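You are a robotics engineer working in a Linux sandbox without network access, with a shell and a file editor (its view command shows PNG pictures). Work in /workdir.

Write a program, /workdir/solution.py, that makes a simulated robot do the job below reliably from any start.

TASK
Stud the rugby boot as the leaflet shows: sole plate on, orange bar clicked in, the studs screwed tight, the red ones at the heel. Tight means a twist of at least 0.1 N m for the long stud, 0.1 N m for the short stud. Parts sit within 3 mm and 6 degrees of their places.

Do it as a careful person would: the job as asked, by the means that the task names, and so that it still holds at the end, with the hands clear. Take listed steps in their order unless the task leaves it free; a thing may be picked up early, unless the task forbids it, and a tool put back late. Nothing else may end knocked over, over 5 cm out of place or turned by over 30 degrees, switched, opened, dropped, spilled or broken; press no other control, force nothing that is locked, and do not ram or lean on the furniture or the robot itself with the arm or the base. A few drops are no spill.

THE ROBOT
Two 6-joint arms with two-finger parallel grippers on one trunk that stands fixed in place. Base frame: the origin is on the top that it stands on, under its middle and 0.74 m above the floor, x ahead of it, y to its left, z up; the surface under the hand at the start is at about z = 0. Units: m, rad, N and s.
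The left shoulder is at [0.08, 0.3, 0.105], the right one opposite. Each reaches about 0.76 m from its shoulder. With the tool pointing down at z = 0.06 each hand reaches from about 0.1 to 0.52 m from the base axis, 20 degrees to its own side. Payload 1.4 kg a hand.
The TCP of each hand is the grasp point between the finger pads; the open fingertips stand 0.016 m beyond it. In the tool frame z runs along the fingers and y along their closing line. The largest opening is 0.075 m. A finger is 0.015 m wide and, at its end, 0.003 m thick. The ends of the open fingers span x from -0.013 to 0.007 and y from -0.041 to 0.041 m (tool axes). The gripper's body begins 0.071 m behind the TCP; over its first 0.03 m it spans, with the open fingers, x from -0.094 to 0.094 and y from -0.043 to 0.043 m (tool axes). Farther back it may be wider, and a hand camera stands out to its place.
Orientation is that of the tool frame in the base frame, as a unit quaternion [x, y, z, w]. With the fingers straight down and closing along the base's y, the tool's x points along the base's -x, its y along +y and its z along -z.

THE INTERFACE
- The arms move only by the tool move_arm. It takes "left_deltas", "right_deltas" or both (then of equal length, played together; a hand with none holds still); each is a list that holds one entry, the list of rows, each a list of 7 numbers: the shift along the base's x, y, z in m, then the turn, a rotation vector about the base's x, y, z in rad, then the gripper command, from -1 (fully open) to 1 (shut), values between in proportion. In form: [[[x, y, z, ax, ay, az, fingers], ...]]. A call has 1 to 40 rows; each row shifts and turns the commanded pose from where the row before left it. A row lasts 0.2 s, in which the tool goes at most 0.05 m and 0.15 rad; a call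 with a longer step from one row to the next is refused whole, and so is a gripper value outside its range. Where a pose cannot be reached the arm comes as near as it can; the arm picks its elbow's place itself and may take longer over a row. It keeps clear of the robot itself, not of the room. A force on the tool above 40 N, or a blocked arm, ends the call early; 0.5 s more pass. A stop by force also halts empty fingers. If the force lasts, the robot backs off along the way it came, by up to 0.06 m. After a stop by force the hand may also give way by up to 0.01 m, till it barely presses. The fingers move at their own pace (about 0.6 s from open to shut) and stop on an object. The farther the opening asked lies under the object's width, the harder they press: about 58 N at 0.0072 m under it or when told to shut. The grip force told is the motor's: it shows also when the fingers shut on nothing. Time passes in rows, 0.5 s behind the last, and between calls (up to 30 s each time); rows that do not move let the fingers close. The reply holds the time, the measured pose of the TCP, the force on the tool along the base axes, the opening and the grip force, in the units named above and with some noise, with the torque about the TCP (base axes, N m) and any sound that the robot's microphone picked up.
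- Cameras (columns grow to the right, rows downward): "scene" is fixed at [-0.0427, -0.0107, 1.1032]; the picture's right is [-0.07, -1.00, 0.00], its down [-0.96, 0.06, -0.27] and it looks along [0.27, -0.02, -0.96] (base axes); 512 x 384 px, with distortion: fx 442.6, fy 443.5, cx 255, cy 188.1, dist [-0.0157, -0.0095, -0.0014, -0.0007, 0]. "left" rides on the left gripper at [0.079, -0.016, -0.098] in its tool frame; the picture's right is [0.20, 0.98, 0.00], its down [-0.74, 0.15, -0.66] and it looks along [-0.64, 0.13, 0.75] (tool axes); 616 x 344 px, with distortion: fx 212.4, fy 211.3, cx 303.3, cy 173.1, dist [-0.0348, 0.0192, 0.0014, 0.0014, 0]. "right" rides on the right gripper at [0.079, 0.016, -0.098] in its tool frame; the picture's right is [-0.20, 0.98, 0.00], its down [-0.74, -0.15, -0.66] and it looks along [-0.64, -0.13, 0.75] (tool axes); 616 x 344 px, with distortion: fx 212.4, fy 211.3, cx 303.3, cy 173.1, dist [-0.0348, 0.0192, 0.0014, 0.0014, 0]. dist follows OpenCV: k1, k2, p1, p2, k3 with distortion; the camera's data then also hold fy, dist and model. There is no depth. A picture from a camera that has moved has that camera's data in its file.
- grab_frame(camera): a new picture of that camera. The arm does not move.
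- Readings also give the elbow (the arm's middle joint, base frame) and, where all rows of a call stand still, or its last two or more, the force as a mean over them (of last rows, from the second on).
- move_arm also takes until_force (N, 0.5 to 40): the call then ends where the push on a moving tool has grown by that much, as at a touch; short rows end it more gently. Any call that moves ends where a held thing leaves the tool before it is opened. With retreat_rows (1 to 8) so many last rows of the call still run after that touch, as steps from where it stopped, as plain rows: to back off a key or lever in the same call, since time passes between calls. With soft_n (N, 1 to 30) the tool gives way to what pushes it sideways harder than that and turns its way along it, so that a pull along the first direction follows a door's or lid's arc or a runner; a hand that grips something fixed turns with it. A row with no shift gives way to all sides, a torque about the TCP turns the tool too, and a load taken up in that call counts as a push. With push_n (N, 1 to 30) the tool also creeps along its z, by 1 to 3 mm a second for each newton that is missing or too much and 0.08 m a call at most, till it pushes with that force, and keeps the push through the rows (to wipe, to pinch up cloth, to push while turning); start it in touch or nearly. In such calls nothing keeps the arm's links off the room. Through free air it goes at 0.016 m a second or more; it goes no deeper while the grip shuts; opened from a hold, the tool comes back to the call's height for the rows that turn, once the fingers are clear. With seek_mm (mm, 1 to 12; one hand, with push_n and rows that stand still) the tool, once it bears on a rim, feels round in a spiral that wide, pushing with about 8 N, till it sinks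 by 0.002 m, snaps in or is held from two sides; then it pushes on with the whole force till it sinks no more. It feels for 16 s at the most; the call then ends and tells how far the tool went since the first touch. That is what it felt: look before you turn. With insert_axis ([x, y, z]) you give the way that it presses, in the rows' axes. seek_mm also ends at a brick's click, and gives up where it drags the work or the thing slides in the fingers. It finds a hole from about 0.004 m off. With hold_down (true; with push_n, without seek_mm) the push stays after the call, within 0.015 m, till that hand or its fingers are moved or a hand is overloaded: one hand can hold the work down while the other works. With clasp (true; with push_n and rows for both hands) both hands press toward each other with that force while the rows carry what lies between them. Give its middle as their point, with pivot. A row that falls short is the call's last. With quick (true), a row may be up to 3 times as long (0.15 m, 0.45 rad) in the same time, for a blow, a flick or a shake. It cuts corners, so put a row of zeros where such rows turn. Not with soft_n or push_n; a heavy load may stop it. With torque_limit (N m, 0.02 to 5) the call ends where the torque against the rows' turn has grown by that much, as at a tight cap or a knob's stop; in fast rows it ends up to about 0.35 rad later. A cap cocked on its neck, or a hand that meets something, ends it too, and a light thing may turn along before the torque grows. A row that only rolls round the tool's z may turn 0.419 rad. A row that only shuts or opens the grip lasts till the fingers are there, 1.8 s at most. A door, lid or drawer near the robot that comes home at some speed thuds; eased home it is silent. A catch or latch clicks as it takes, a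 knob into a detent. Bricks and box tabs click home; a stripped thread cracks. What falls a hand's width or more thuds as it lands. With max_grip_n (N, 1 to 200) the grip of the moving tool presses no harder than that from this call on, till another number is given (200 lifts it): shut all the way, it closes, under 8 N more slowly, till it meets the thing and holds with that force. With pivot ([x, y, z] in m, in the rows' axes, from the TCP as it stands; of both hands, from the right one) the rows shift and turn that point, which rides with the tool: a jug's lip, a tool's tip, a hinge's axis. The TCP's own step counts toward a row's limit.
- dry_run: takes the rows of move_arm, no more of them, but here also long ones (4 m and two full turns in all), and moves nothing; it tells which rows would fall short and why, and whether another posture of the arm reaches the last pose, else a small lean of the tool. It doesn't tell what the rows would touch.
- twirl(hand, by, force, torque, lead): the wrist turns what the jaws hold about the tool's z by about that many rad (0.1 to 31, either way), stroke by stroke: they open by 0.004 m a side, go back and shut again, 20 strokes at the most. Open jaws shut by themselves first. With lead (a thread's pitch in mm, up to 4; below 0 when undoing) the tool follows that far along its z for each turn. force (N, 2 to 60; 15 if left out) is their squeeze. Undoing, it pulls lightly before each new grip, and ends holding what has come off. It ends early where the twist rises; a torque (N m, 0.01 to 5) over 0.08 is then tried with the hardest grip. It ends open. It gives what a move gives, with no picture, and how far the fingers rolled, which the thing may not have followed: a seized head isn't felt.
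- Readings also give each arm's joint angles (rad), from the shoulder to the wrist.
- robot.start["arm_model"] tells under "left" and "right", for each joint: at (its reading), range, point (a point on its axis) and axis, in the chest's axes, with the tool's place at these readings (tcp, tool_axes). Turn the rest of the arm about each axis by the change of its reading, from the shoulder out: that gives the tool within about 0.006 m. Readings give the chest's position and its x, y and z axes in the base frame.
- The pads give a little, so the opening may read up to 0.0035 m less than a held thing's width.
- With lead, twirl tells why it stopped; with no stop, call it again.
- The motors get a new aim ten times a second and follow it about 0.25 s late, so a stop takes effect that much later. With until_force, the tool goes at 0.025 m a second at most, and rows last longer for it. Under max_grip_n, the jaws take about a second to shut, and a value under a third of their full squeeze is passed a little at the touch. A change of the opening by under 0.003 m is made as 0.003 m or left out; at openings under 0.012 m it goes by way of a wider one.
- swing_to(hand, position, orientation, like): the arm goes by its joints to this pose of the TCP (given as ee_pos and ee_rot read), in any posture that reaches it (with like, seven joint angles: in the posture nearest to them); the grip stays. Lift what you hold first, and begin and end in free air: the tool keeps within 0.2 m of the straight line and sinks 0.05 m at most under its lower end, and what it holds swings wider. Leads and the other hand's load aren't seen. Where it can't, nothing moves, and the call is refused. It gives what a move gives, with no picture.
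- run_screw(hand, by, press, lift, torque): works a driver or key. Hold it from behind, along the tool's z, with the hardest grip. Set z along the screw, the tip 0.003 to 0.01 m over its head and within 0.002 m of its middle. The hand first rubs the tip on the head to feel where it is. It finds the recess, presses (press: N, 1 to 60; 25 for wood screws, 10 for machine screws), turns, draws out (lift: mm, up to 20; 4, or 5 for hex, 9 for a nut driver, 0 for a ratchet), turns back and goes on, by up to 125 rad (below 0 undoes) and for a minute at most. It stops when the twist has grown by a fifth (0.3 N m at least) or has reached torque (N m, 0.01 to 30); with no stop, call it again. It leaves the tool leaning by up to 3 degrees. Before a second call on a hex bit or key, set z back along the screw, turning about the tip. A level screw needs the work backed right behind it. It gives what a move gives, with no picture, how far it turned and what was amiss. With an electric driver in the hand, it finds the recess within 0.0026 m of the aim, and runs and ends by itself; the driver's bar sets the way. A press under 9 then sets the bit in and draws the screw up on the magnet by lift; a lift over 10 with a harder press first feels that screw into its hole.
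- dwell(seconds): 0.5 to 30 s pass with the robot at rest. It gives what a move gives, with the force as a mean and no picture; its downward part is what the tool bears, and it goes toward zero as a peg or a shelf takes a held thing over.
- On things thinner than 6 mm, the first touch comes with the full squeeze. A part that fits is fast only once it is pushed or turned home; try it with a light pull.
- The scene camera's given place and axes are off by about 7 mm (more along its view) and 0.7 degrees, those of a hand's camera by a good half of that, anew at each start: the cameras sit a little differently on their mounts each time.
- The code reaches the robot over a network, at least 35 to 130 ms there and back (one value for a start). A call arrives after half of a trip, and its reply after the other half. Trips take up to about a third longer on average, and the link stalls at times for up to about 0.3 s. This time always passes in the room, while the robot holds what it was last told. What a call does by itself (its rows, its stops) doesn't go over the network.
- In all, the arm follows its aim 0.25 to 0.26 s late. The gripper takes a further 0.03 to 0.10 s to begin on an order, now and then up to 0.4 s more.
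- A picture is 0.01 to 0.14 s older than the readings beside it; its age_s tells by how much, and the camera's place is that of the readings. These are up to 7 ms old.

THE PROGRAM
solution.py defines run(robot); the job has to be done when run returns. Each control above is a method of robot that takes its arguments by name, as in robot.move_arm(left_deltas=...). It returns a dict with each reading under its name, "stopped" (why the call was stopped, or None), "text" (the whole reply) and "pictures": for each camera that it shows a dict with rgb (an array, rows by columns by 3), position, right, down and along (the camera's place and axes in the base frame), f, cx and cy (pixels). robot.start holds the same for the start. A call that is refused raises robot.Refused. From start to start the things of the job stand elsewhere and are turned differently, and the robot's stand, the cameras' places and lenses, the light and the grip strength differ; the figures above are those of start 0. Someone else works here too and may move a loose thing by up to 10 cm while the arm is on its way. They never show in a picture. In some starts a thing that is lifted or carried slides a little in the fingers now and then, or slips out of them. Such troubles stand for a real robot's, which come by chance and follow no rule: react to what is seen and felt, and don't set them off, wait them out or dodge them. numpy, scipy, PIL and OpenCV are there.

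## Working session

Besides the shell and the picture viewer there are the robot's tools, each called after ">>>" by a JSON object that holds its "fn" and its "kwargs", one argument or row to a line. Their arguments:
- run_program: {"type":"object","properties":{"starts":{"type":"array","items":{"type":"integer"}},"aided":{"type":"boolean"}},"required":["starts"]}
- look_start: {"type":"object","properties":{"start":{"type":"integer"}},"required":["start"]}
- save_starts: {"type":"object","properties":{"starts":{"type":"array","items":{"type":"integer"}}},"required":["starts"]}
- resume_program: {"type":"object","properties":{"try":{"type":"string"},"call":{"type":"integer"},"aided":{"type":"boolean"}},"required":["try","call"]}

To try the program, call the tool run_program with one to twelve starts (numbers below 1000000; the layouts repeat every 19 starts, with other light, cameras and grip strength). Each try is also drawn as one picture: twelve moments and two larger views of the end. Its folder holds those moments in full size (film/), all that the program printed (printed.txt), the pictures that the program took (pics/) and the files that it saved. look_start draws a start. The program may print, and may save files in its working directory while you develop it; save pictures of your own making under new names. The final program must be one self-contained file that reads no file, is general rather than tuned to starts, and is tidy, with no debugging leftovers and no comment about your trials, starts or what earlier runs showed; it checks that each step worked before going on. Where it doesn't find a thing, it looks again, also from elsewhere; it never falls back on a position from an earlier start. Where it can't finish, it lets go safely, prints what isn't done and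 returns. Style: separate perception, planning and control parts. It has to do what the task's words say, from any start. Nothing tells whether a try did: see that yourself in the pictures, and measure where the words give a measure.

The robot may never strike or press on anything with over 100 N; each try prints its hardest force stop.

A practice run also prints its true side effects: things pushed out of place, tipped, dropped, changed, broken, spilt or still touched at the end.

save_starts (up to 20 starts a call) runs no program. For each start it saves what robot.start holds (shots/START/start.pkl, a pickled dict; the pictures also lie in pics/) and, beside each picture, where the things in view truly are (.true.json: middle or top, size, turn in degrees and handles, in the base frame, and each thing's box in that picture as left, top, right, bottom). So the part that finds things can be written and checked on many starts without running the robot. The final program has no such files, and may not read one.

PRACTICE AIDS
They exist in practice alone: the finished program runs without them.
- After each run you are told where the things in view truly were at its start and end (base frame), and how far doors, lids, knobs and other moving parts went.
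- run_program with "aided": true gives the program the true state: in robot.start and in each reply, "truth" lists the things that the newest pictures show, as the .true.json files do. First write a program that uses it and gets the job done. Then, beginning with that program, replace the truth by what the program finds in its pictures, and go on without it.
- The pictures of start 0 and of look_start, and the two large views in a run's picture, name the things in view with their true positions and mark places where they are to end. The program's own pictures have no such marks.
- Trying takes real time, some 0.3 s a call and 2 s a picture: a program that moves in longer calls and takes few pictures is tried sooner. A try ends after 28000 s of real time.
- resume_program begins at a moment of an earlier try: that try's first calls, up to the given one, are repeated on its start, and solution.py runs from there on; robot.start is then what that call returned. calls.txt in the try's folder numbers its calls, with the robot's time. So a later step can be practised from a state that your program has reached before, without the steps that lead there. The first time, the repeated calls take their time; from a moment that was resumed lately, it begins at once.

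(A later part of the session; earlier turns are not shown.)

```bash
cd /workdir; cat dev/p9_grips.py dev/p6_arm.py
```

```text
# ======================================================================================
# Planning: where to look from, how to grip and where to put down
# ======================================================================================

LEANS = np.radians(np.arange(-35, 85, 5))
YAWS = np.radians(np.arange(0, 360, 10))
OPENINGS = {"plate": 0.07, "bar": 0.032, "long": 0.032, "short": 0.032}
STROKE_OPENING = 0.028
# Where the fingertips reach on the plate and on the bar, and how high above a stud's seat or the table.
GRIP_POINTS = {"plate": MM * np.array([-40, -1.1, -3.8]), "bar": MM * np.array([0, 0, 7.5])}
TIP_HEIGHT = 0.0022
STUD_PINCH = 0.008 * Z
ENTERED = SHANK - 0.002          # height of a stud's seat over the plate when its thread begins to catch
CATCH, STROKE = np.radians(40), np.radians(60)
GOOD_EASE = 0.45


@dataclass
class Move:
    """How an arm takes a thing, and the tool's pose where it leaves it: in its seat, or on the table on the way."""
    arm: object
    take: np.ndarray
    opening: float
    leave: np.ndarray
    merit: float
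    final: bool = True


def yaw_of(tool):
    return heading(np.cross(tool[:3, 1], Z))


def footing(part):
    """A level frame on the ground under a thing's grip, with x along the thing."""
    if part.kind in GRIP_POINTS:
        point = apply(part.T, GRIP_POINTS[part.kind])
        return flat_pose(*point[:2], heading(part.T[:, 0]), point[2])
    if part.tilt < 0.3:
        return pose(part.T[:3, 3] + TIP_HEIGHT * Z)
    return flat_pose(*apply(part.T, STUD_PINCH)[:2], heading(part.T[:, 2]), part.ground + TIP_HEIGHT)


def worst_in_turn(ease, turn):
    """For each of YAWS (last axis), the least ease on a clockwise turn from it."""
    return np.min([np.roll(ease, k, axis=-1) for k in range(round(turn / YAWS[1]) + 1)], axis=0)


def takes(part, direct=True):
    """Tool poses that grip a thing, with their openings and awkwardness. Only `direct` ones can seat it."""
    leans, usual = LEANS[LEANS < 0.9], OPENINGS[part.kind]
    ways = [(0 * Z, yaw, 0, usual, 0) for yaw in ((0, np.pi) if part.kind in GRIP_POINTS else (0,))]
    if part.kind == "plate" and not direct:
        ways += [((a + b) / 2 - GRIP_POINTS["plate"] * (1, 1, 0), heading(a - b) + side, 0, norm(a - b) - 0.003, 0.6)
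                 for a, b in (HOLES[[2, 4]], HOLES[[3, 5]]) for side in (-np.pi / 2, np.pi / 2)]
    elif part.kind == "bar" and not direct:
        ways = [(slide * X + (0.013 * abs(roll) - 0.005) * Z, yaw + skew, roll, usual, 8 * abs(slide) + abs(roll) + abs(skew))
                for slide in (0, -0.02, 0.02) for yaw in (0, np.pi) for skew in (0, -0.25, 0.25) for roll in (0, -0.2, 0.2)]
    elif part.kind in STUD_LENGTH and part.tilt < 0.3:
        ways, leans = [(0 * Z, yaw, 0, usual, 0) for yaw in YAWS], LEANS[abs(LEANS - 0.57) < 0.14]
    elif not direct:
        leans = leans[1::2]
        ways = [(0.015 * abs(roll) * Z - 0.002 * X, yaw, roll, usual + 0.008 * abs(np.sin(yaw)),
                 0.2 * abs(np.sin(yaw)) + 0.3 * abs(np.sin(2 * yaw)) + abs(roll))
                for yaw in np.radians(np.arange(0, 360, 18)) for roll in (0, -0.25, 0.25)]
    found = [(footing(part) @ pinching(point, rot(roll * direction(yaw)) @ tool_axes(yaw, lean)), opening, awkward)
             for point, yaw, roll, opening, awkward in ways for lean in leans]
    return [np.array(column) for column in zip(*found)]


class Planner:
    def __init__(self, scene):
        self.scene, self.arms = scene, scene.arms

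    def obstacles(self, arm, part=None, resting=False):
        """All that an arm must keep clear of, but for one thing. The other arm may be taken as `resting`."""
        boxes = [box for name, own in self.scene.furniture().items() if not (part and name == part.kind) for box in own]
        other = next(other for other in self.arms if other is not arm)
        shape = other.shape()
        centres, radii = list(shape.balls((other.rest if resting else other.q)[None])[0]), list(shape.radii + 0.01)
        for kind, spots in self.scene.spots.items():
            for point, _ in spots:
                if not (part and kind == part.kind and norm((point - part.middle)[:2]) < PIECES[kind].radius):
                    centres.append(point)
                    radii.append(PIECES[kind].radius)
        return boxes + [Balls(centres, radii)]

    def ease(self, arm, tools, openings, part=None, **options):
        obstacles, openings = self.obstacles(arm, part, True), np.broadcast_to(openings, tools.shape[:-2])
        ease = np.zeros(openings.shape)
        for opening in np.unique(openings):
            ease[openings == opening] = arm.shape(opening, ()).ease(tools[openings == opening], obstacles, **options)
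        return ease

    def viewpoint(self, arm, point, distance, side=None, slant=0.45):
        """Joints that have the camera look at a point, as nearly as may be toward `side` and this far off the
        vertical, with what they cost."""
        lens, obstacles = arm.calibration.lens(), self.obstacles(arm, resting=True)
        spots = [apply(lens, distance * far * np.array([0, -0.3, 0.954])) for far in (1, 1.25, 1.6)]
        poses = np.array([at(point, tool_axes(yaw, lean), spot) for spot in spots for yaw in YAWS[::2] for lean in LEANS[::2]])
        q = arm.motors(poses)
        poses, q = poses[arm.chain.slack(q) > 0.06], q[arm.chain.slack(q) > 0.06]
        if not len(q):
            return None, np.inf
        way = point - (poses @ lens)[:, :3, 3]
        far, way = norm(way), way / norm(way)[:, None]
        sight = point - way[:, None] * np.linspace(0.045, distance, 12)[:, None]
        cost = abs(np.arccos(-way[:, 2]) - slant) + norm((q - arm.q) * JOINT_WEIGHT) + 2 * (far / distance - 1)
        cost += 0 if side is None else 0.5 * abs(wrap(np.arctan2(way[:, 1], way[:, 0]) - side))
        cost += 5 * (np.min([obstacle.distance(sight).min(1) for obstacle in obstacles], axis=0) < 0.012)
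        cost[arm.shape(FULL_OPENING, ()).clearance(q, obstacles) < 0.015] = np.inf
        return q[cost.argmin()], cost.min()

    def entries(self, arm, hole):
        """For each of LEANS, the best pose in which to set a stud in a hole and turn it till it catches."""
        tools = np.array([[at(hole + ENTERED * Z + STUD_PINCH, tool_axes(yaw, lean)) for yaw in YAWS] for lean in LEANS])
        ease = worst_in_turn(self.ease(arm, tools, OPENINGS["long"], rises=(0, 0.05)), CATCH)
        ease *= 0.7 + 0.1 * np.maximum(worst_in_turn(ease, YAWS[1]) + np.roll(ease, -1, axis=1), 0)
        return tools[np.arange(len(LEANS)), ease.argmax(1)], ease.max(1)

    def stroke(self, arm, hole):
        """The yaw and lean at which to begin the strokes that screw a stud down, and their ease."""
        leans = LEANS[abs(LEANS - 0.6) < 0.2]
        tools = np.array([[pinching(hole + TIP_HEIGHT * Z, tool_axes(yaw, lean)) for yaw in YAWS] for lean in leans])
        ease = worst_in_turn(self.ease(arm, tools, STROKE_OPENING), STROKE + 2 * YAWS[1])
        swing = np.nan_to_num(abs(arm.motors(np.roll(tools, 4, axis=1))[..., 4]))
        i, k = np.unravel_index((ease - 0.3 * swing - abs(leans - 0.55)[:, None]).argmax(), ease.shape)
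        return YAWS[k] - YAWS[1], leans[i], ease[i, k]

    def seating(self, arm, part, tools, seat, entries):
        """For grips on a thing, the tool's poses with the thing in its seat, and their merit."""
        if part.kind in GRIP_POINTS:
            seats = [seat, seat @ flat_pose(0, 0, np.pi)][:2 if part.kind == "bar" else 1]
            leaves = np.array([T @ inv(part.T) @ tools for T in seats])
            ease = self.ease(arm, leaves, OPENINGS[part.kind], part if part.kind == "plate" else None, rises=(0, 0.05))
            ease *= 1 - 0.6 * abs(np.arcsin(tools[:, 2, 0]) + 0.45)
            return leaves[ease.argmax(0), np.arange(len(tools))], ease.max(0)
        axis = part.T[:3, 2] @ tools[:, :3, :3]
        lean = np.arctan2(-axis[:, 0], -axis[:, 2])
        merit = np.interp(lean, LEANS, entries[1], -1, -1) * (1 - 0.6 * abs(lean - 0.55)).clip(0.1)
        return entries[0][abs(lean[:, None] - LEANS).argmin(1)], merit

    def direct(self, arm, parts, seat, entries):
        """For each of several poses of a thing, the best move that takes it straight to its seat."""
        tools, openings, _ = takes(parts[0])
        leaves, merit = self.seating(arm, parts[0], tools, seat, entries)
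        keep = merit >= min(0, merit.max())
        tools = np.array([part.T for part in parts])[:, None] @ inv(parts[0].T) @ tools[keep]
        ease = self.ease(arm, tools, openings[keep], parts[0])
        total = np.minimum(ease, merit[keep]) * (0.7 + 0.1 * (ease + merit[keep]).clip(0))
        return [Move(arm, own[k], openings[keep][k], leaves[keep][k], row[k])
                for own, row, k in zip(tools, total, total.argmax(1))]

    def stagings(self, part):
        """The thing as it would lie in free places of the table, or a plate on its rest, turned in all ways."""
        lying, obstacles = pose((*-part.middle[:2], -part.ground)) @ part.T, self.obstacles(self.arms[0], part, True)
        points = [(x, y, 0) for x in np.arange(0.14, 0.65, 0.045) for y in np.arange(-0.45, 0.46, 0.045)]
        outline, room = np.zeros((1, 3)), PIECES[part.kind].radius + 0.035 if part.kind in PIECES else 0.02
        if part.kind == "plate":
            points += [apply(rest.T, (x, 0, rest.half[2] + 0.002)) for rest in self.scene.fixtures["rest"] for x in (-0.045, 0, 0.045)]
            outline = np.c_[PLATE_OUTLINE, np.zeros(len(PLATE_OUTLINE))][::2]
        places = [Part(part.kind, flat_pose(x, y, yaw, z) @ lying, z) for x, y, z in points for yaw in YAWS[::3]]
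        rims = np.array([apply(place.T, outline) for place in places])
        gaps = [obstacle.distance(rims).min(1) + [1.0 * (place.ground > 0 and obstacle in self.scene.fixtures["rest"])
                                                  for place in places] for obstacle in obstacles]
        return [place for place, gap in zip(places, np.min(gaps, axis=0)) if gap > room]

    def move(self, part, seat):
        """The best move that brings a thing to its seat, or else to a place from where one does."""
        entries = {arm: None if part.kind in GRIP_POINTS else self.entries(arm, seat[:3, 3]) for arm in self.arms}
        best = max((self.direct(arm, [part], seat, entries[arm])[0] for arm in self.arms), key=lambda move: move.merit)
        if best.merit > GOOD_EASE:
            return best
        places = self.stagings(part)
        onward = np.max([[move.merit for move in self.direct(arm, [part] + places, seat, entries[arm])[1:]]
                         for arm in self.arms], axis=0)
        order = np.argsort(-onward)[:150]
        tools, openings, awkward = takes(part, direct=False)
        for arm in self.arms:
            ease = self.ease(arm, tools, openings, part)
            ease = np.where(ease > 0, ease * (1 - np.minimum(awkward, 0.8)), ease)
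            for k in np.argsort(-ease)[:16]:
                leaves = np.array([places[i].T for i in order]) @ inv(part.T) @ tools[k]
                merits = np.array([self.ease(arm, leaves, openings[k], part), onward[order], 0 * order + ease[k]])
                merit = 0.1 * merits.min(0) * (3 + merits.sum(0).clip(0) / 2 - 2 * norm((leaves - tools[k])[:, :3, 3]))
                if merit.max() > best.merit:
                    best = Move(arm, tools[k], openings[k], leaves[merit.argmax()], merit.max(), False)
        return best


def facing_like(seen, part):
    """A bar is the same either way round; this turns it to face as it did before."""
    if seen.kind == "bar" and seen.T[:3, 0] @ part.T[:3, 0] < 0:
        seen.T = seen.T @ flat_pose(0, 0, np.pi)
    return seen


def centred(held, kind):
    """A thing's pose in the tool frame once the fingers have squared it up between them."""
    point = GRIP_POINTS.get(kind, STUD_PINCH)
    up = held[:3, 2] * (1, 0, 1)
    if norm(up) < 0.9 or (kind in GRIP_POINTS and abs(held[1, 1]) < 0.9):
        return held
    across = Y * (np.sign(held[1, 1]) if kind in GRIP_POINTS else 1)
    R = np.column_stack([np.cross(across, up / norm(up)), across, up / norm(up)])
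    return at(apply(held, point) * (1, 0, 1), R, point)


def load_balls(kind, held):
    """Balls round a thing in the hand."""
    if kind == "plate":
        centres, radius = np.c_[PLATE_OUTLINE, np.full(len(PLATE_OUTLINE), -0.002)][::2], 0.006
    elif kind == "bar":
        centres, radius = np.array([(x, 0, 0.006) for x in (-0.024, -0.012, 0, 0.012, 0.024)]), 0.009
    else:
        centres, radius = np.outer([0.001, 0.012], Z), 0.01
    return np.c_[apply(held, centres), np.full(len(centres), radius)]


class HoleSearch:
    """Where a hole may lie round its expected place, given the taps that missed it."""

    CATCHES = 0.0009          # how near a tap has to be

    def __init__(self, spread):
        steps = np.arange(-0.007, 0.0071, 0.00025)
        self.offsets = np.stack(np.meshgrid(steps, steps, [0.0], indexing="ij"), axis=-1)[:, :, 0]
        self.belief = (1 + (norm(self.offsets) / spread) ** 2 / 5) ** -3.5

    def missed(self, offset):
        self.belief *= 1 - 0.9 / (1 + (norm((self.offsets - offset)[..., :2]) / self.CATCHES) ** 6)

    def likeliest(self):
        chance = cv2.GaussianBlur(self.belief, (0, 0), 2.2)
        return self.offsets[np.unravel_index(chance.argmax(), chance.shape)]

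# ======================================================================================
# Control: one arm
# ======================================================================================


REST = np.array([0.7, -0.5, 1.5, 1.3, 0, 0])
MIRROR = {"left": np.ones(6), "right": np.array([-1, 1, 1, 1, -1, -1])}


class Trouble(Exception):
    """A step did not go as planned; it may be tried again."""


class Arm:
    """Moves one arm by joint paths. Its joints are soft and stick, so each aim leads its joint a little."""

    FRICTION = np.array([0.006, 0.014, 0.013, 0.012, 0.011, 0.010])       # rad
    STIFFNESS = np.array([80, 80, 80, 10, 5, 5])                           # N m / rad
    SCATTER = np.array([0.002, 0, 0.002, 0.002, 0.002, 0.002])             # rad, of where a joint comes to rest
    MOUNTS = {"left": (0.07864, -0.0162, -0.0977, -0.6, -0.4881, 1.3049),
              "right": (0.07864, 0.0162, -0.0977, -0.515, -0.6322, 1.6907)}

    def __init__(self, robot, hand):
        self.robot, self.hand, self.rest = robot, hand, REST * MIRROR[hand]
        self.chain = Chain(robot.start["arm_model"][hand], np.array(robot.start["chest position"]))
        self.calibration = Calibration(self.chain, twist(np.array(self.MOUNTS[hand])))
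        self.friction, self.offset = self.FRICTION.copy(), np.zeros(6)
        self.q, self.lag = None, np.zeros(6)
        self.read(robot.start)
        self.aim, self.fingers, self.load = self.q.copy(), 1 - 2 * self.opening / FULL_OPENING, ()

    def read(self, reply):
        q = (np.array(reply[self.hand + "_joint angles"])[self.chain.JOINTS] - self.chain.zero) * self.chain.sign
        J = self.chain.jacobian(q)[:3]
        miss = reply[self.hand + "_ee_pos"] - self.chain.forward(q)[:3, 3]
        q = q + J.T @ np.linalg.solve(J @ J.T + 0.35 ** 2 * np.eye(3), miss)
        if self.q is not None:
            self.lag = np.clip(self.lag + (abs(q - self.q) > 0.0012) * (q - self.q) / 0.003, -1, 1)
        self.q, self.opening, self.reply = q, reply[self.hand + "_opening"], reply

    @property
    def tool(self):
        return self.calibration.tool(self.q, self.lag)

    def shape(self, opening=None, load=None):
        opening = max(self.opening, FULL_OPENING * (1 - self.fingers) / 2) if opening is None else opening
        return Shape(self.calibration, opening, self.load if load is None else load)

    def motors(self, T):
        return self.calibration.motors(T)

    def look(self):
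        picture = self.robot.grab_frame(camera=self.hand)["pictures"][self.hand]
        return View(picture, self.calibration, self.q, self.lag, self.opening)

    def play(self, aims, rest=1, fingers=None, **options):
        """Send joint aims as rows, then `rest` still rows. Returns why the robot stopped early, or None."""
        rows, last = [], self.chain.forward(self.aim)
        for k, aim in enumerate(aims):
            T = self.chain.forward(aim)
            step = np.r_[T[:3, 3] - last[:3, 3], rotvec(T[:3, :3] @ last[:3, :3].T)]
            count = int(max(1, np.ceil(norm(step[:3]) / 0.049), np.ceil(norm(step[3:]) / 0.148)))
            self.fingers = self.fingers if fingers is None else fingers[k]
            rows += [[*map(float, step / count), float(self.fingers)]] * count
            self.aim, last = aim, T
        rows += [[0.0] * 6 + [float(self.fingers)]] * rest
        for first in range(0, len(rows), 40):
            self.read(self.robot.move_arm(**{self.hand + "_deltas": [rows[first:first + 40]]}, **options))
            if self.reply["stopped"]:
                self.aim, self.offset = self.q.copy(), np.zeros(6)
                return self.reply["stopped"]
        return None

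    def leading(self, path):
        """The aims that take the joints along a path, and the way that each joint goes last."""
        aims, reached, way = [], self.q, np.zeros(6)
        for q in path:
            moves = abs(q - reached) > 0.0008
            reached, way = np.where(moves, q, reached), np.where(moves, np.sign(q - reached), way)
            aims.append(reached + self.offset + way * self.friction)
        return np.array(aims), way

    def strain(self, q, force, spot=PINCH, torque=0 * Z):
        """How far beyond q the aims must lie for a spot of the tool to push with this force and torque."""
        lever = self.chain.forward(q)[:3, :3] @ spot
        return self.chain.jacobian(q).T @ np.r_[force, torque + np.cross(lever, force)] / self.STIFFNESS

    def drive(self, path, touching=False, rest=1, push=None, grip=None, **options):
        """Go along a joint path, one point a row, perhaps pushing all the way, or setting the fingers first."""
        if not (self.chain.slack(path) > -0.002).all() and self.chain.slack(path).min() < self.chain.slack(self.q):
            raise Trouble("the arm does not reach there")
        before = self.q
        aims, way = self.leading(path)
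        if push is not None:
            aims += [self.strain(q, push) for q in path]
        if grip is not None:
            self.open(grip)
            aims = np.vstack([self.aim, aims])
        stopped = self.play(aims, rest, **options)
        if stopped and not ("torque_limit" in options and "torque" in stopped):
            raise Trouble(stopped)
        if not touching and not stopped and push is None:
            short = np.clip(path[-1] - self.q, -0.015, 0.015) * abs(way)
            short = np.where(abs(self.q - before) < 0.001, way * np.maximum(abs(short), 0.006), short)
            self.offset += 0.35 * short
            self.friction = np.clip(self.friction + 0.25 * short * way, 0.4 * self.FRICTION, 2.5 * self.FRICTION)
        return stopped

    def joints(self, poses):
        """The joint path that takes the tool through these true poses, backlash and all."""
        path, lag, last = [], self.lag, self.motors(self.tool)
        for q in self.motors(poses):
            lag, last = np.clip(lag + (q - last) / 0.003, -1, 1), q
            path.append(q - self.calibration.values[2] * lag)

    def follow(self, poses, **options):
        return self.drive(self.joints(poses), **options)

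    def line(self, T, step=0.012, spot=PINCH, **options):
        return self.follow(between(self.tool, T, step, spot), **options)

    def rise(self, height, step=0.012, **options):
        return self.line(shifted(self.tool, height * Z), step, **options)

    def travel(self, goal, obstacles, step=0.035):
        """Go to a joint vector by a free path."""
        corners = find_path(self.shape(), self.q, goal, obstacles)
        if corners is None:
            raise Trouble("no free path")
        self.drive(paced(self.chain, [self.q, *corners], step), rest=2)

    def open(self, opening):
        """Have the fingers go to this opening during the next move."""
        self.fingers = float(np.clip(1 - 2 * opening / FULL_OPENING, -1, 1))

    def grip(self, opening):
        self.open(opening)
        self.play([])

    def slopes(self, spots):
        """How spots of the tool shift with each joint."""
        axis, point, T = self.chain.axes(self.q)
        return np.cross(axis, apply(T, spots)[:, None] - point).transpose(0, 2, 1)

    def landing(self, T, spots):
        """What spots of the tool will miss their places in pose T by, once the shoulder has lowered them to that
        height; and the shoulder's turn for it."""
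        miss, slope = apply(self.tool, spots) - apply(T, spots), self.slopes(spots)[..., 1]
        turn = -miss[:, 2].mean() / slope[:, 2].mean()
        return miss + turn * slope, turn

    def correct(self, T, spots, gap):
        """Make ready to land in pose T from `gap` above it. A joint cannot be set finely, so few joints move."""
        miss, turn = self.landing(T, spots)
        weights, slopes = np.array([1, 1, 0.4]) / np.sqrt(len(spots)), self.slopes(spots)
        J = np.vstack([(slopes * weights[:, None]).reshape(-1, 6), 0.02 * self.chain.jacobian(self.q)[3:]])
        wanted = np.r_[-(miss * weights).ravel(), 0.02 * rotvec(T[:3, :3] @ self.tool[:3, :3].T)]
        best, least = np.zeros(6), np.inf
        for moved in itertools.product((0, 1), (1,), (0, 1), (0, 1), (0, 1), (0, 1)):
            step = np.linalg.solve((J * moved).T @ (J * moved) + 1e-4 * np.eye(6), (J * moved).T @ wanted)
            scatter = self.SCATTER * moved * (1 + (step * self.lag < 0) * [1, 0, 0.3, 0.3, 0.3, 0.3] + (abs(step) < 0.003))
            cost = norm(J @ step - wanted) ** 2 + ((J * scatter) ** 2).sum()
            if cost < least:
                best, least = step, cost
        best[1] += turn + gap / slopes[:, 2, 1].mean()
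        best[1] *= abs(best[1]) > 0.003
        best -= self.calibration.values[2] * (np.sign(best) - self.lag) * (abs(best) > 0.001)
        self.drive((self.q + best)[None])

    def settle(self, T, spots, gap, tolerance, tries=5):
        """Hover so that the tool will land in pose T within a tolerance; returns the miss."""
        for k in range(tries + 1):
            miss = norm(self.landing(T, spots)[0] * (1, 1, 0.4)).max()
            height = (apply(self.tool, spots) - apply(T, spots))[:, 2].mean()
            if k == tries or (miss < tolerance and abs(height - gap) < 0.003):
                return miss
            self.correct(T, spots, gap)

    def lower(self, depth, spot=PINCH, step=0.003, **options):
        """Lower a spot of the tool, or raise it, with the shoulder alone."""
        turn = -depth / self.slopes([spot])[0, 2, 1]
        count = int(np.ceil(abs(depth) / step))
        self.drive(self.q + np.outer(np.arange(1, count + 1) / count, turn * np.eye(6)[1]), touching=True, **options)

    def bear(self, force, spot=PINCH, torque=0 * Z):
        """Push on what the tool touches or holds, then ease off. Returns its pose under that load."""
        q = self.q
        strain = self.strain(q, force, spot, torque)
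        self.play([q + self.offset + share * (strain + self.friction * np.tanh(strain / 0.004)) for share in (0.5, 1)], 2)
        loaded = self.tool
        self.play([q + self.offset])
        return loaded

    def press(self, spot, most, sound):
        """Press down harder and harder with a spot of the tool, till a sound is heard. Returns whether it was."""
        q, trim, heard = self.q, np.zeros(6), False
        for force in np.arange(4, most, 3):
            strain = self.strain(q, -force * Z, spot)
            stopped = self.play([q + self.offset + strain + trim + self.friction * np.tanh(strain / 0.004)])
            heard = sound in self.reply["text"]
            if heard or stopped or norm((apply(self.tool, spot) - apply(self.calibration.tool(q, self.lag), spot))[:2]) > 0.012:
                break
            trim += 0.5 * (q - self.q) * [1, 0, 1, 1, 1, 1]
        self.play([self.aim + share * (q + self.offset - self.aim) for share in (0.4, 0.8, 1)])
        note("pressed", force / 1000, heard, trim)
        return heard
```

```bash
cd /workdir; cat dev/p8_job.py dev/dbg.py dev/y3.py mk; cat tmp/n.py tmp/rp.py
```

```text
# ======================================================================================
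# Control: the job
# ======================================================================================

# Joint vectors of the left arm with the hand above everything and its camera on the table.
OVERVIEWS = np.array([(-0.5, -0.4, 1.33, 1.5, 0, 0), (-0.35, 0, 1.15, 1.5, -0.7, 1.9),
                      (0.35, -0.2, 1.3, 1.5, -0.5, 1.8), (-0.7, -0.2, 1.2, 1.5, 0.6, -1.8)])
HOVER = 0.04
WIDTHS = {"plate": (0.038, 0.052), "bar": (0.011, 0.018), "long": (0.013, 0.031), "short": (0.013, 0.027)}
BAR_SEAT = pose(SLOT - PLATE_THICKNESS * Z)


def note(*a):
    pass


class Job:
    def __init__(self, robot):
        self.arms = [Arm(robot, hand) for hand in HANDS]
        self.scene = Scene(robot, self.arms)
        self.planner = Planner(self.scene)

    # ---- getting about and looking

    def go(self, arm, goal, part=None):
        """Take an arm to a joint vector, with the other arm out of its way."""
        for other in self.arms:
            if other is not arm and norm((other.q - other.rest) * JOINT_WEIGHT) > 0.03:
                other.travel(other.rest, self.planner.obstacles(other))
        arm.travel(goal, self.planner.obstacles(arm, part))

    def look(self, arm):
        view = self.scene.look(arm)
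        self.scene.refresh(view, empty=not len(arm.load))
        return view

    def go_look(self, point, distance, arms=None, **how):
        options = [(arm, *self.planner.viewpoint(arm, point, distance, **how)) for arm in arms or self.arms]
        arm, goal, cost = min(options, key=lambda option: option[2])
        if not np.isfinite(cost):
            raise Trouble("no place to look from")
        arm.open(FULL_OPENING)
        self.go(arm, goal)
        return self.look(arm)

    def survey(self):
        views = []
        for arm in self.arms:
            arm.open(FULL_OPENING)
            arm.drive(paced(arm.chain, [arm.q, arm.q - (0, 0.7, 0, 0, 0, 0), arm.rest], 0.035))
        views.append(self.scene.look())
        for arm in self.arms:
            for q in OVERVIEWS:
                arm.drive(paced(arm.chain, [arm.q, q * MIRROR[arm.hand]], 0.04), rest=2)
                views.append(self.scene.look(arm))
            arm.drive(paced(arm.chain, [arm.q, arm.rest], 0.04))
        self.scene.take_in(views)

    def study_boot(self):
        for arm in self.arms[::-1]:
            for side in (-1.2, 0.8):
                self.go_look(self.scene.frame("boot")[:3, 3], 0.24, [arm], side=side * MIRROR[arm.hand][0], slant=0.8)

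    def find(self, kind, near=None):
        """Look closely at the likeliest places of a thing till it is seen."""
        if kind == "plate":
            self.go_look(self.scene.frame(kind)[:3, 3], 0.26)
            return self.scene.plate()
        for _ in range(6):
            spots = [point for point, _ in self.scene.spots[kind]]
            if near is None and not spots:
                break
            point, near = spots[0] if near is None else near, None
            view = self.go_look(point, 0.17)
            part = self.scene.inspect(view, kind, point)
            if part:
                return part
            self.scene.forget(point, 0.012)
        raise Trouble(f"no {kind} part is in sight")

    # ---- picking up and putting down

    def approach(self, part, move):
        """Hover over a thing and look again. Returns it as it is now, and whether the move still suits it."""
        arm = move.arm
        arm.open(move.opening)
        self.go(arm, arm.motors(shifted(move.take, HOVER * Z)), part)
        view = self.look(arm)
        seen = self.scene.plate() if part.kind == "plate" else self.scene.inspect(view, part.kind, part.middle, part)
        if seen is None:
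            raise Trouble(f"the {part.kind} part is gone")
        seen = facing_like(seen, part)
        change = untwist(inv(footing(part)) @ footing(seen))
        move.take = footing(seen) @ inv(footing(part)) @ move.take
        return seen, norm(change[:3]) < 0.008 and norm(change[3:]) < 0.2 and abs(seen.tilt - part.tilt) < 0.3

    def pick(self, part, move):
        """Grip a thing and lift it. Returns its pose in the tool frame."""
        arm, lying = move.arm, part.kind in STUD_LENGTH and part.tilt > 0.3
        arm.line(shifted(move.take, 0.008 * Z))
        miss = arm.settle(move.take, [PINCH], 0.008, 0.0012, 3)
        T = part.T
        if lying and move.final:
            arm.line(shifted(move.take, -0.005 * Z), 0.004, touching=True)
            floor = apply(arm.tool, TIP_CORNERS)[:, 2].min() - part.ground
            T = shifted(T, max(floor, -0.002) * Z)
            note("floor", floor)
        else:
            arm.line(move.take, 0.004)
            arm.settle(move.take, [PINCH], 0, 0.002, 2)
        note("at part", part, miss, apply(arm.tool, PINCH) - apply(move.take, PINCH))
        arm.grip(0)
        held = centred(inv(arm.tool) @ T, part.kind)
        self.scene.taken(part)
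        note("gripped", part, arm.opening)
        if not WIDTHS[part.kind][0] < arm.opening < WIDTHS[part.kind][1]:
            arm.grip(move.opening)
            arm.rise(HOVER)
            raise Trouble(f"the fingers missed the {part.kind} part")
        arm.load = load_balls(part.kind, held)
        arm.rise(HOVER, 0.008)
        return held

    def let_go(self, arm, opening):
        arm.grip(opening)
        arm.load = ()
        arm.rise(HOVER, 0.01)

    def put_down(self, part, move, held):
        """Lay a thing on the table. Returns where its middle is."""
        arm = move.arm
        self.go(arm, arm.motors(shifted(move.leave, HOVER * Z)))
        arm.line(shifted(move.leave, 0.006 * Z))
        arm.line(shifted(move.leave, -0.002 * Z), 0.003, touching=True)
        part = Part(part.kind, arm.tool @ held, 0.0)
        self.let_go(arm, move.opening)
        if part.kind == "plate":
            self.scene.place_plate(part.T)
        self.look(arm)
        return part.middle

    def bring(self, kind, seat):
        """Get a thing in hand with a grip that can seat it, and hold it over its seat."""
        part = self.find(kind)
        for _ in range(6):
            move = self.planner.move(part, seat())
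            note("plan", part, move)
            if move.merit < 0:
                raise Trouble(f"no way to grip the {kind} part")
            if kind == "plate" and move.final:
                self.go(move.arm, move.arm.motors(shifted(move.leave, HOVER * Z)))
                self.look(move.arm)
            part, suits = self.approach(part, move)
            if not suits:
                continue
            held = self.pick(part, move)
            if not move.final:
                part = self.find(kind, self.put_down(part, move, held))
                continue
            self.go(move.arm, move.arm.motors(shifted(move.leave, (HOVER + 0.01) * Z)))
            view = self.scene.look(move.arm)
            if kind != "plate":
                self.scene.refresh(view, empty=False)
            seen = self.scene.in_hand(view, kind, held)
            note("in hand", kind, held, seen, move.arm.tool)
            return move, held if seen is None else seen
        raise Trouble(f"the {kind} part could not be taken")

    # ---- the plate and the bar

    def set_in(self, arm, T, spots, depth):
        """Lower a flat thing into its seat, `depth` deep, which it has in tool pose T; wiggle it if it catches."""
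        def height():
            return (apply(arm.tool, spots) - apply(T, spots))[:, 2]

        arm.line(shifted(T, (depth + 0.004) * Z), 0.008)
        miss = arm.settle(T, spots, depth + 0.003, 0.0005, 6)
        note("hover", miss, arm.landing(T, spots)[0].mean(0))
        arm.lower(height().mean() + 0.003, step=0.002)
        note("lowered", (apply(arm.tool, spots) - apply(T, spots)).mean(0), height())
        for size in (0.002, 0.003, 0.004):
            if height().max() < 0.45 * depth:
                break
            level, middle = shifted(T, height().mean() * Z), apply(T, spots).mean(0)
            sway = [turned(shifted(level, size * direction(angle)), 3 * size * np.sin(1.5 * angle) * Z, middle)
                    for angle in np.arange(12) * np.pi / 3]
            arm.follow(np.array(sway + [level]), push=-1.5 * Z)
            note("wiggled", (apply(arm.tool, spots) - apply(T, spots)).mean(0), height())

    def fit_plate(self):
        move, held = self.bring("plate", lambda: self.scene.frame("boot"))
        arm, T = move.arm, self.scene.frame("boot") @ inv(held)
        self.set_in(arm, T, apply(held, HOLES[[0, 1, 4, 5]]), PLATE_THICKNESS)
        self.scene.place_plate(arm.tool @ held)
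        self.let_go(arm, move.opening)
        self.look(arm)
        off = inv(self.scene.frame("boot")) @ self.scene.frame("plate")
        note("plate off", untwist(off), apply(off, HOLES)[:, 2])
        if (apply(off, HOLES) - HOLES)[:, 2].max() > 0.0015 or norm(apply(off, HOLES) - HOLES).max() > 0.003:
            raise Trouble("the plate has not dropped over the inserts")

    def fit_bar(self):
        def seat():
            return self.scene.frame("plate") @ BAR_SEAT

        move, held = self.bring("bar", seat)
        arm = move.arm
        T = facing_like(Part("bar", seat(), 0), Part("bar", arm.tool @ held, 0)).T @ inv(held)
        self.set_in(arm, shifted(T, MM * Z), apply(held, [(-0.03, 0, 0), (0.03, 0, 0)]), 0.004)
        self.let_go(arm, move.opening)
        seen = self.scene.on_plate(self.look(arm), "bar", seat())
        note("bar off", None if seen is None else untwist(inv(seat()) @ seen), self.scene.score / 1000)
        top = at(apply(seat(), (0, 0, 0.014)), T[:3, :3], TIP_CORNERS[0])
        arm.line(shifted(top, 0.008 * Z), grip=0)
        arm.settle(top, TIP_CORNERS[:1], 0.006, 0.001, 3)
        arm.lower((apply(arm.tool, TIP_CORNERS[0]) - apply(top, TIP_CORNERS[0]))[2] + 0.002)
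        heard = arm.press(TIP_CORNERS[0], 36, "snap")
        arm.rise(HOVER)
        arm.grip(move.opening)
        seen = self.scene.on_plate(self.look(arm), "bar", seat())
        note("bar off", None if seen is None else untwist(inv(seat()) @ seen), self.scene.score / 1000)
        if not heard:
            raise Trouble("the bar has not clicked in")
        self.scene.fitted("bar", seat())

    # ---- the studs

    def find_hole(self, arm, T, tip):
        """Tap with a stud's shank round its place in tool pose T, first beside it for the height, till it drops in."""
        search, levels = HoleSearch(0.0015), []
        offset, gap = 0.004 * direction(yaw_of(T)), 0.006
        arm.line(shifted(T, offset + gap * Z), 0.008, tip)
        for _ in range(50):
            level = np.median(levels) if levels else -0.002
            target = shifted(T, offset + level * Z)
            miss = arm.settle(target, [tip], gap, 0.0005 if levels else 0.001, 2)
            aim = arm.landing(target, [tip])[0][0] + offset
            arm.lower((apply(arm.tool, tip) - apply(target, tip))[2] + 0.0045, tip)
            spot = apply(arm.tool, tip) - apply(T, tip)
            note("tap", offset[:2], aim[:2], spot, arm.q - arm.aim)
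            if levels and spot[2] < level - 0.0012:
                return
            levels.append(spot[2])
            search.missed(spot)
            offset, gap = search.likeliest(), 0.003
            arm.lower(-gap, tip)
        raise Trouble("the stud's hole was not found")

    def catch_thread(self, arm, T, tip):
        """Turn a stud that is in its hole a little way, and try with a light pull whether its thread holds."""
        point = apply(arm.tool, tip)
        start = at(point, T[:3, :3], tip)
        arm.follow(np.array([turned(start, -angle * Z, point) for angle in np.linspace(0, CATCH, 18)]), push=-2.5 * Z)
        note("turned", apply(arm.tool, tip) - point)
        rise = (apply(arm.bear(2.0 * Z), tip) - point)[2]
        note("pulled", rise)
        return rise < 0.006

    def start_stud(self, kind, hole):
        """Set a stud in its hole so that it holds. Returns a tool yaw at which the fingers face its flats."""
        def seat():
            return self.scene.frame("plate") @ pose(hole)

        move, held = self.bring(kind, seat)
        arm, tip = move.arm, apply(held, -SHANK * Z)
        T = at(seat()[:3, 3], tool_axes(yaw_of(move.leave), np.arctan2(-held[0, 2], -held[2, 2])), tip)
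        for _ in range(3):
            self.find_hole(arm, T, tip)
            if self.catch_thread(arm, T, tip):
                break
            arm.rise(0.015)
        else:
            raise Trouble("the stud's thread does not catch")
        flats = yaw_of(arm.tool) + np.pi / 6 * (arm.opening > ON_CORNERS)
        self.let_go(arm, move.opening)
        note("started", flats)
        return flats

    def screw_down(self, kind, hole, flats, strokes=50):
        """Turn a stud stroke by stroke till it bears a twist without giving."""
        seat = self.scene.frame("plate") @ pose(hole)
        arm, yaw, lean, _ = max(((arm, *self.planner.stroke(arm, seat[:3, 3])) for arm in self.arms),
                                key=lambda plan: min(plan[3], 1.2) + 0.3 * (norm(plan[0].q - plan[0].rest) > 0.2))

        def tools(first, last, step):
            yaws = first + np.linspace(0, wrap(last - first), int(abs(wrap(last - first)) / step) + 2)
            return np.array([pinching(centre + TIP_HEIGHT * Z, tool_axes(angle, lean)) for angle in yaws])

        centre, first = seat[:3, 3], yaw - (yaw - flats + 0.05) % STROKE
        arm.open(STROKE_OPENING)
        self.go(arm, arm.motors(shifted(tools(first, first, 1)[0], HOVER * Z)))
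        view = self.look(arm)
        seat = self.scene.frame("plate") @ pose(hole)
        seen = self.scene.on_plate(view, kind, flat_pose(*seat[:2, 3], flats, seat[2, 3] + ENTERED))
        note("standing", None if seen is None else seen[:3, 3] - seat[:3, 3], self.scene.score / 1000)
        centre = seat[:3, 3].copy()
        arm.line(tools(first, first, 1)[0], 0.006)
        arm.settle(tools(first, first, 1)[0], [PINCH], 0, 0.001, 3)
        for count in range(strokes):
            stopped = arm.follow(tools(first, yaw - STROKE, 0.12 if count < 28 else 0.06)[1:], touching=True, grip=0, torque_limit=0.3)
            note("stroke", count, apply(arm.tool, PINCH) - apply(tools(first, first, 1)[0], PINCH), arm.opening, yaw_of(arm.tool) - yaw + STROKE, bool(stopped))
            if stopped:
                before = yaw_of(arm.tool)
                give = wrap(before - yaw_of(arm.bear(0 * Z, torque=-0.35 * Z)))
                note("tight", give)
                if give < 0.15:
                    break
            arm.follow(tools(yaw_of(arm.tool), yaw, 0.14)[1:], grip=STROKE_OPENING)
            first = yaw
        self.let_go(arm, STROKE_OPENING)
        self.scene.fitted(kind, seat)

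import pickle,time,traceback
np.set_printoptions(precision=4, suppress=True, linewidth=170)
LOG=[]; TRUTH={}
_look=Arm.look; _read=Arm.read; _play=Arm.play
class Spy:
    def __init__(s,r): s.r=r; s.start=r.start; s.Refused=r.Refused; s.truth=[]; s.clock=0; s.tag=''
    def __getattr__(s,n):
        def f(**k):
            r=getattr(s.r,n)(**k); s.clock=r.get('clock',s.clock)
            if r.get('truth'): s.truth=r['truth']
            if n=='grab_frame':
                s.pic=r['pictures'][k['camera']]
                if k['camera']=='scene':
                    p=dict(s.pic); p['rgb']=cv2.imencode('.png',p['rgb'])[1]; LOG.append(('view',dict(hand=None,pic=p,truth=s.truth,clock=s.clock,tag=s.tag)))
            return r
        return f
def look(arm):
    v=_look(arm); p=dict(arm.robot.pic); p['rgb']=cv2.imencode('.png',p['rgb'])[1]
    LOG.append(('view',dict(hand=arm.hand,pic=p,q=arm.q,lag=arm.lag,opening=arm.opening,truth=arm.robot.truth,clock=arm.robot.clock,tag=arm.robot.tag,values=arm.calibration.values))); return v
def play(arm,aims,*a,**k):
    q0=arm.q; r=_play(arm,aims,*a,**k)
    LOG.append(('play',dict(hand=arm.hand,q0=q0,aims=np.array(aims),aim=arm.aim,q=arm.q,stopped=r,k=k,text=' '.join(l for l in arm.reply['text'].split('\n') if 'heard' in l),clock=arm.robot.clock,tag=arm.robot.tag,friction=arm.friction.copy(),offset=arm.offset.copy(),tool=arm.tool,opening=arm.opening,force=arm.reply[arm.hand+'_wrist_force'],torque=arm.reply[arm.hand+'_wrist_torque'],truth=arm.robot.truth))); return r
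Arm.look=look; Arm.play=play
def brief(x):
    if isinstance(x,Part): return dict(kind=x.kind,T=x.T,ground=x.ground,score=x.score,middle=x.middle)
    if isinstance(x,Move): return dict(hand=x.arm.hand,take=x.take,leave=x.leave,merit=x.merit,final=x.final,opening=x.opening)
    return x
def note(tag,*a): SPY.tag=tag; LOG.append(('note',dict(tag=tag,a=[brief(x) for x in a],clock=SPY.clock,truth=SPY.truth,tools={x.hand:x.tool for x in JOB[0].arms},things={k:t.T for k,t in JOB[0].scene.things.items()})))
JOB=[]; _init=Job.__init__
def init(s,r): _init(s,r); JOB.append(s)
Job.__init__=init
def run(robot):
    global SPY
    SPY=robot=Spy(robot); LOG.append(('start',{**robot.start,'pictures':{'scene':{**robot.start['pictures']['scene'],'rgb':None}}}))
    try: work(robot)
    except Exception: print(traceback.format_exc()[-700:])
    finally: pickle.dump(LOG,open('log.pkl','wb'))
def work(robot):
    job=Job(robot); robot.tag='survey'; job.survey(); robot.tag='boot'; job.study_boot(); job.fit_plate(); job.fit_bar()
    for k,(kind,hole) in enumerate(zip(['long']*2+['short']*4,HOLES)):
        flats=job.start_stud(kind,hole); job.screw_down(kind,hole,flats,50 if k==0 else 2)
        if k==3: break
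#!/bin/bash
cd /workdir; cat $(cat parts.txt) dev/dbg.py "$@" > solution.py; python -c "import solution"
# usage: n.py run [tagfilter...]   compact view of notes
import pickle,sys,numpy as np
from scipy.spatial.transform import Rotation
NAME={'long':'long stud','short':'short stud','bar':'torsion bar','plate':'sole plate'}
def lean(T): return np.degrees(np.arctan2(-T[2,0],-T[2,2]))
def f(x):
    if x is None or isinstance(x,(str,bool,int,np.bool_)): return str(x)
    if isinstance(x,dict):
        if 'hand' in x: return f"{x['hand'][0].upper()} m{x['merit']:.2f} {lean(x['take']):.0f}>{lean(x['leave']):.0f}{'' if x['final'] else ' ST '+str((x['leave'][:2,3]*1000).round().astype(int).tolist())}"
        T=x['T']; a=T[:,0] if x['kind'] in('bar','plate') else T[:,2]
        return f"{x['kind']}{(x['middle']*1000).round().astype(int).tolist()} y{np.degrees(np.arctan2(a[1],a[0])):.0f} t{np.degrees(np.arccos(min(T[2,2],1))):.0f} s{x['score']:.0f}"
    x=np.asarray(x,float)
    if x.shape==(4,4): return f"T{(x[:3,3]*1000).round(1).tolist()}{np.degrees(Rotation.from_matrix(x[:3,:3]).as_euler('yxz')).round(1).tolist()}"
    return str((x*1000).round(1).tolist()).replace(' ','')
for run in sys.argv[1].split(','):
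    L=pickle.load(open(f'/workdir/runs/{run}/log.pkl','rb')); kind=None; print('==',run); P=None
    for k,e in L:
        if k!='note': continue
        for x in e['a']:
            if isinstance(x,dict) and 'kind' in x: kind=x['kind']
            if isinstance(x,dict) and 'hand' in x: hand=x['hand']
        if len(sys.argv)>2 and not any(e['tag'].startswith(t) for t in sys.argv[2:]): continue
        a=e['a']; P=e['tools'][hand][:3,3] if kind else None
        if e['tag']=='plan': P=a[0]['middle']
        if e['tag']=='in hand' and a[2] is not None: D=np.linalg.inv(a[1])@a[2]; a=[a[0],D]+a[4:]
        ts=[t for t in e['truth'] if kind and t['name']==NAME[kind]]; s=''
        if ts: t=min(ts,key=lambda t:np.linalg.norm(np.array(t['centre'])-P)); s=f" || {[round(c*1000) for c in t['centre']]} y{t['yaw']:.0f} t{t['tilt']}"
        print(f"{e['clock']:.0f} {e['tag']}:",*map(f,a),s)
# replay a logged run through the current code:  exec, then rerun(run, work)
exec(open('/workdir/tmp/r.py').read())
class End(BaseException): pass
VIEWS=[]
def rerun(run,work,until=1e9):
    L=[x for x in load(run) if x[0]!='note']; pos=[1]; robot=FakeRobot(L[0][1]); robot.truth=[]; robot.clock=0; job=Job(robot); arms={a.hand:a for a in job.arms}; VIEWS.clear()
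    def apply_play(e):
        a=arms[e['hand']]; a.lag=np.clip(a.lag+(abs(e['q']-a.q)>0.0012)*(e['q']-a.q)/0.003,-1,1); a.q=e['q']; a.opening=e['opening']; robot.truth=e['truth']; robot.clock=e['clock']
        a.reply={'stopped':e['stopped'],'text':e.get('text','')}
    def play(arm,*a,**k):
        if pos[0]>=len(L): raise End
        if L[pos[0]][0]=='play' and L[pos[0]][1]['hand']==arm.hand: e=L[pos[0]][1]; apply_play(e); pos[0]+=1; return e['stopped']
    def grab(camera):
        while pos[0]<len(L) and L[pos[0]][0]=='play': apply_play(L[pos[0]][1]); pos[0]+=1
        if pos[0]>=len(L) or robot.clock>until: raise End
        e=L[pos[0]][1]; pos[0]+=1; p=dict(e['pic']); p['rgb']=cv2.imdecode(p['rgb'],1); robot.truth=e['truth']
        assert (e['hand'] or 'scene')==camera,(e['hand'],camera,e['clock'])
        if e['hand']: a=arms[e['hand']]; a.q,a.lag,a.opening=e['q'],e['lag'],e['opening']
        return {'pictures':{camera:p}}
    robot.grab_frame=grab; Arm.play=play; Arm.travel=lambda arm,*a,**k: (play(arm),None)[1]; Arm.drive=lambda arm,*a,**k: play(arm)
    try: work(job)
    except End: pass
    return job
```

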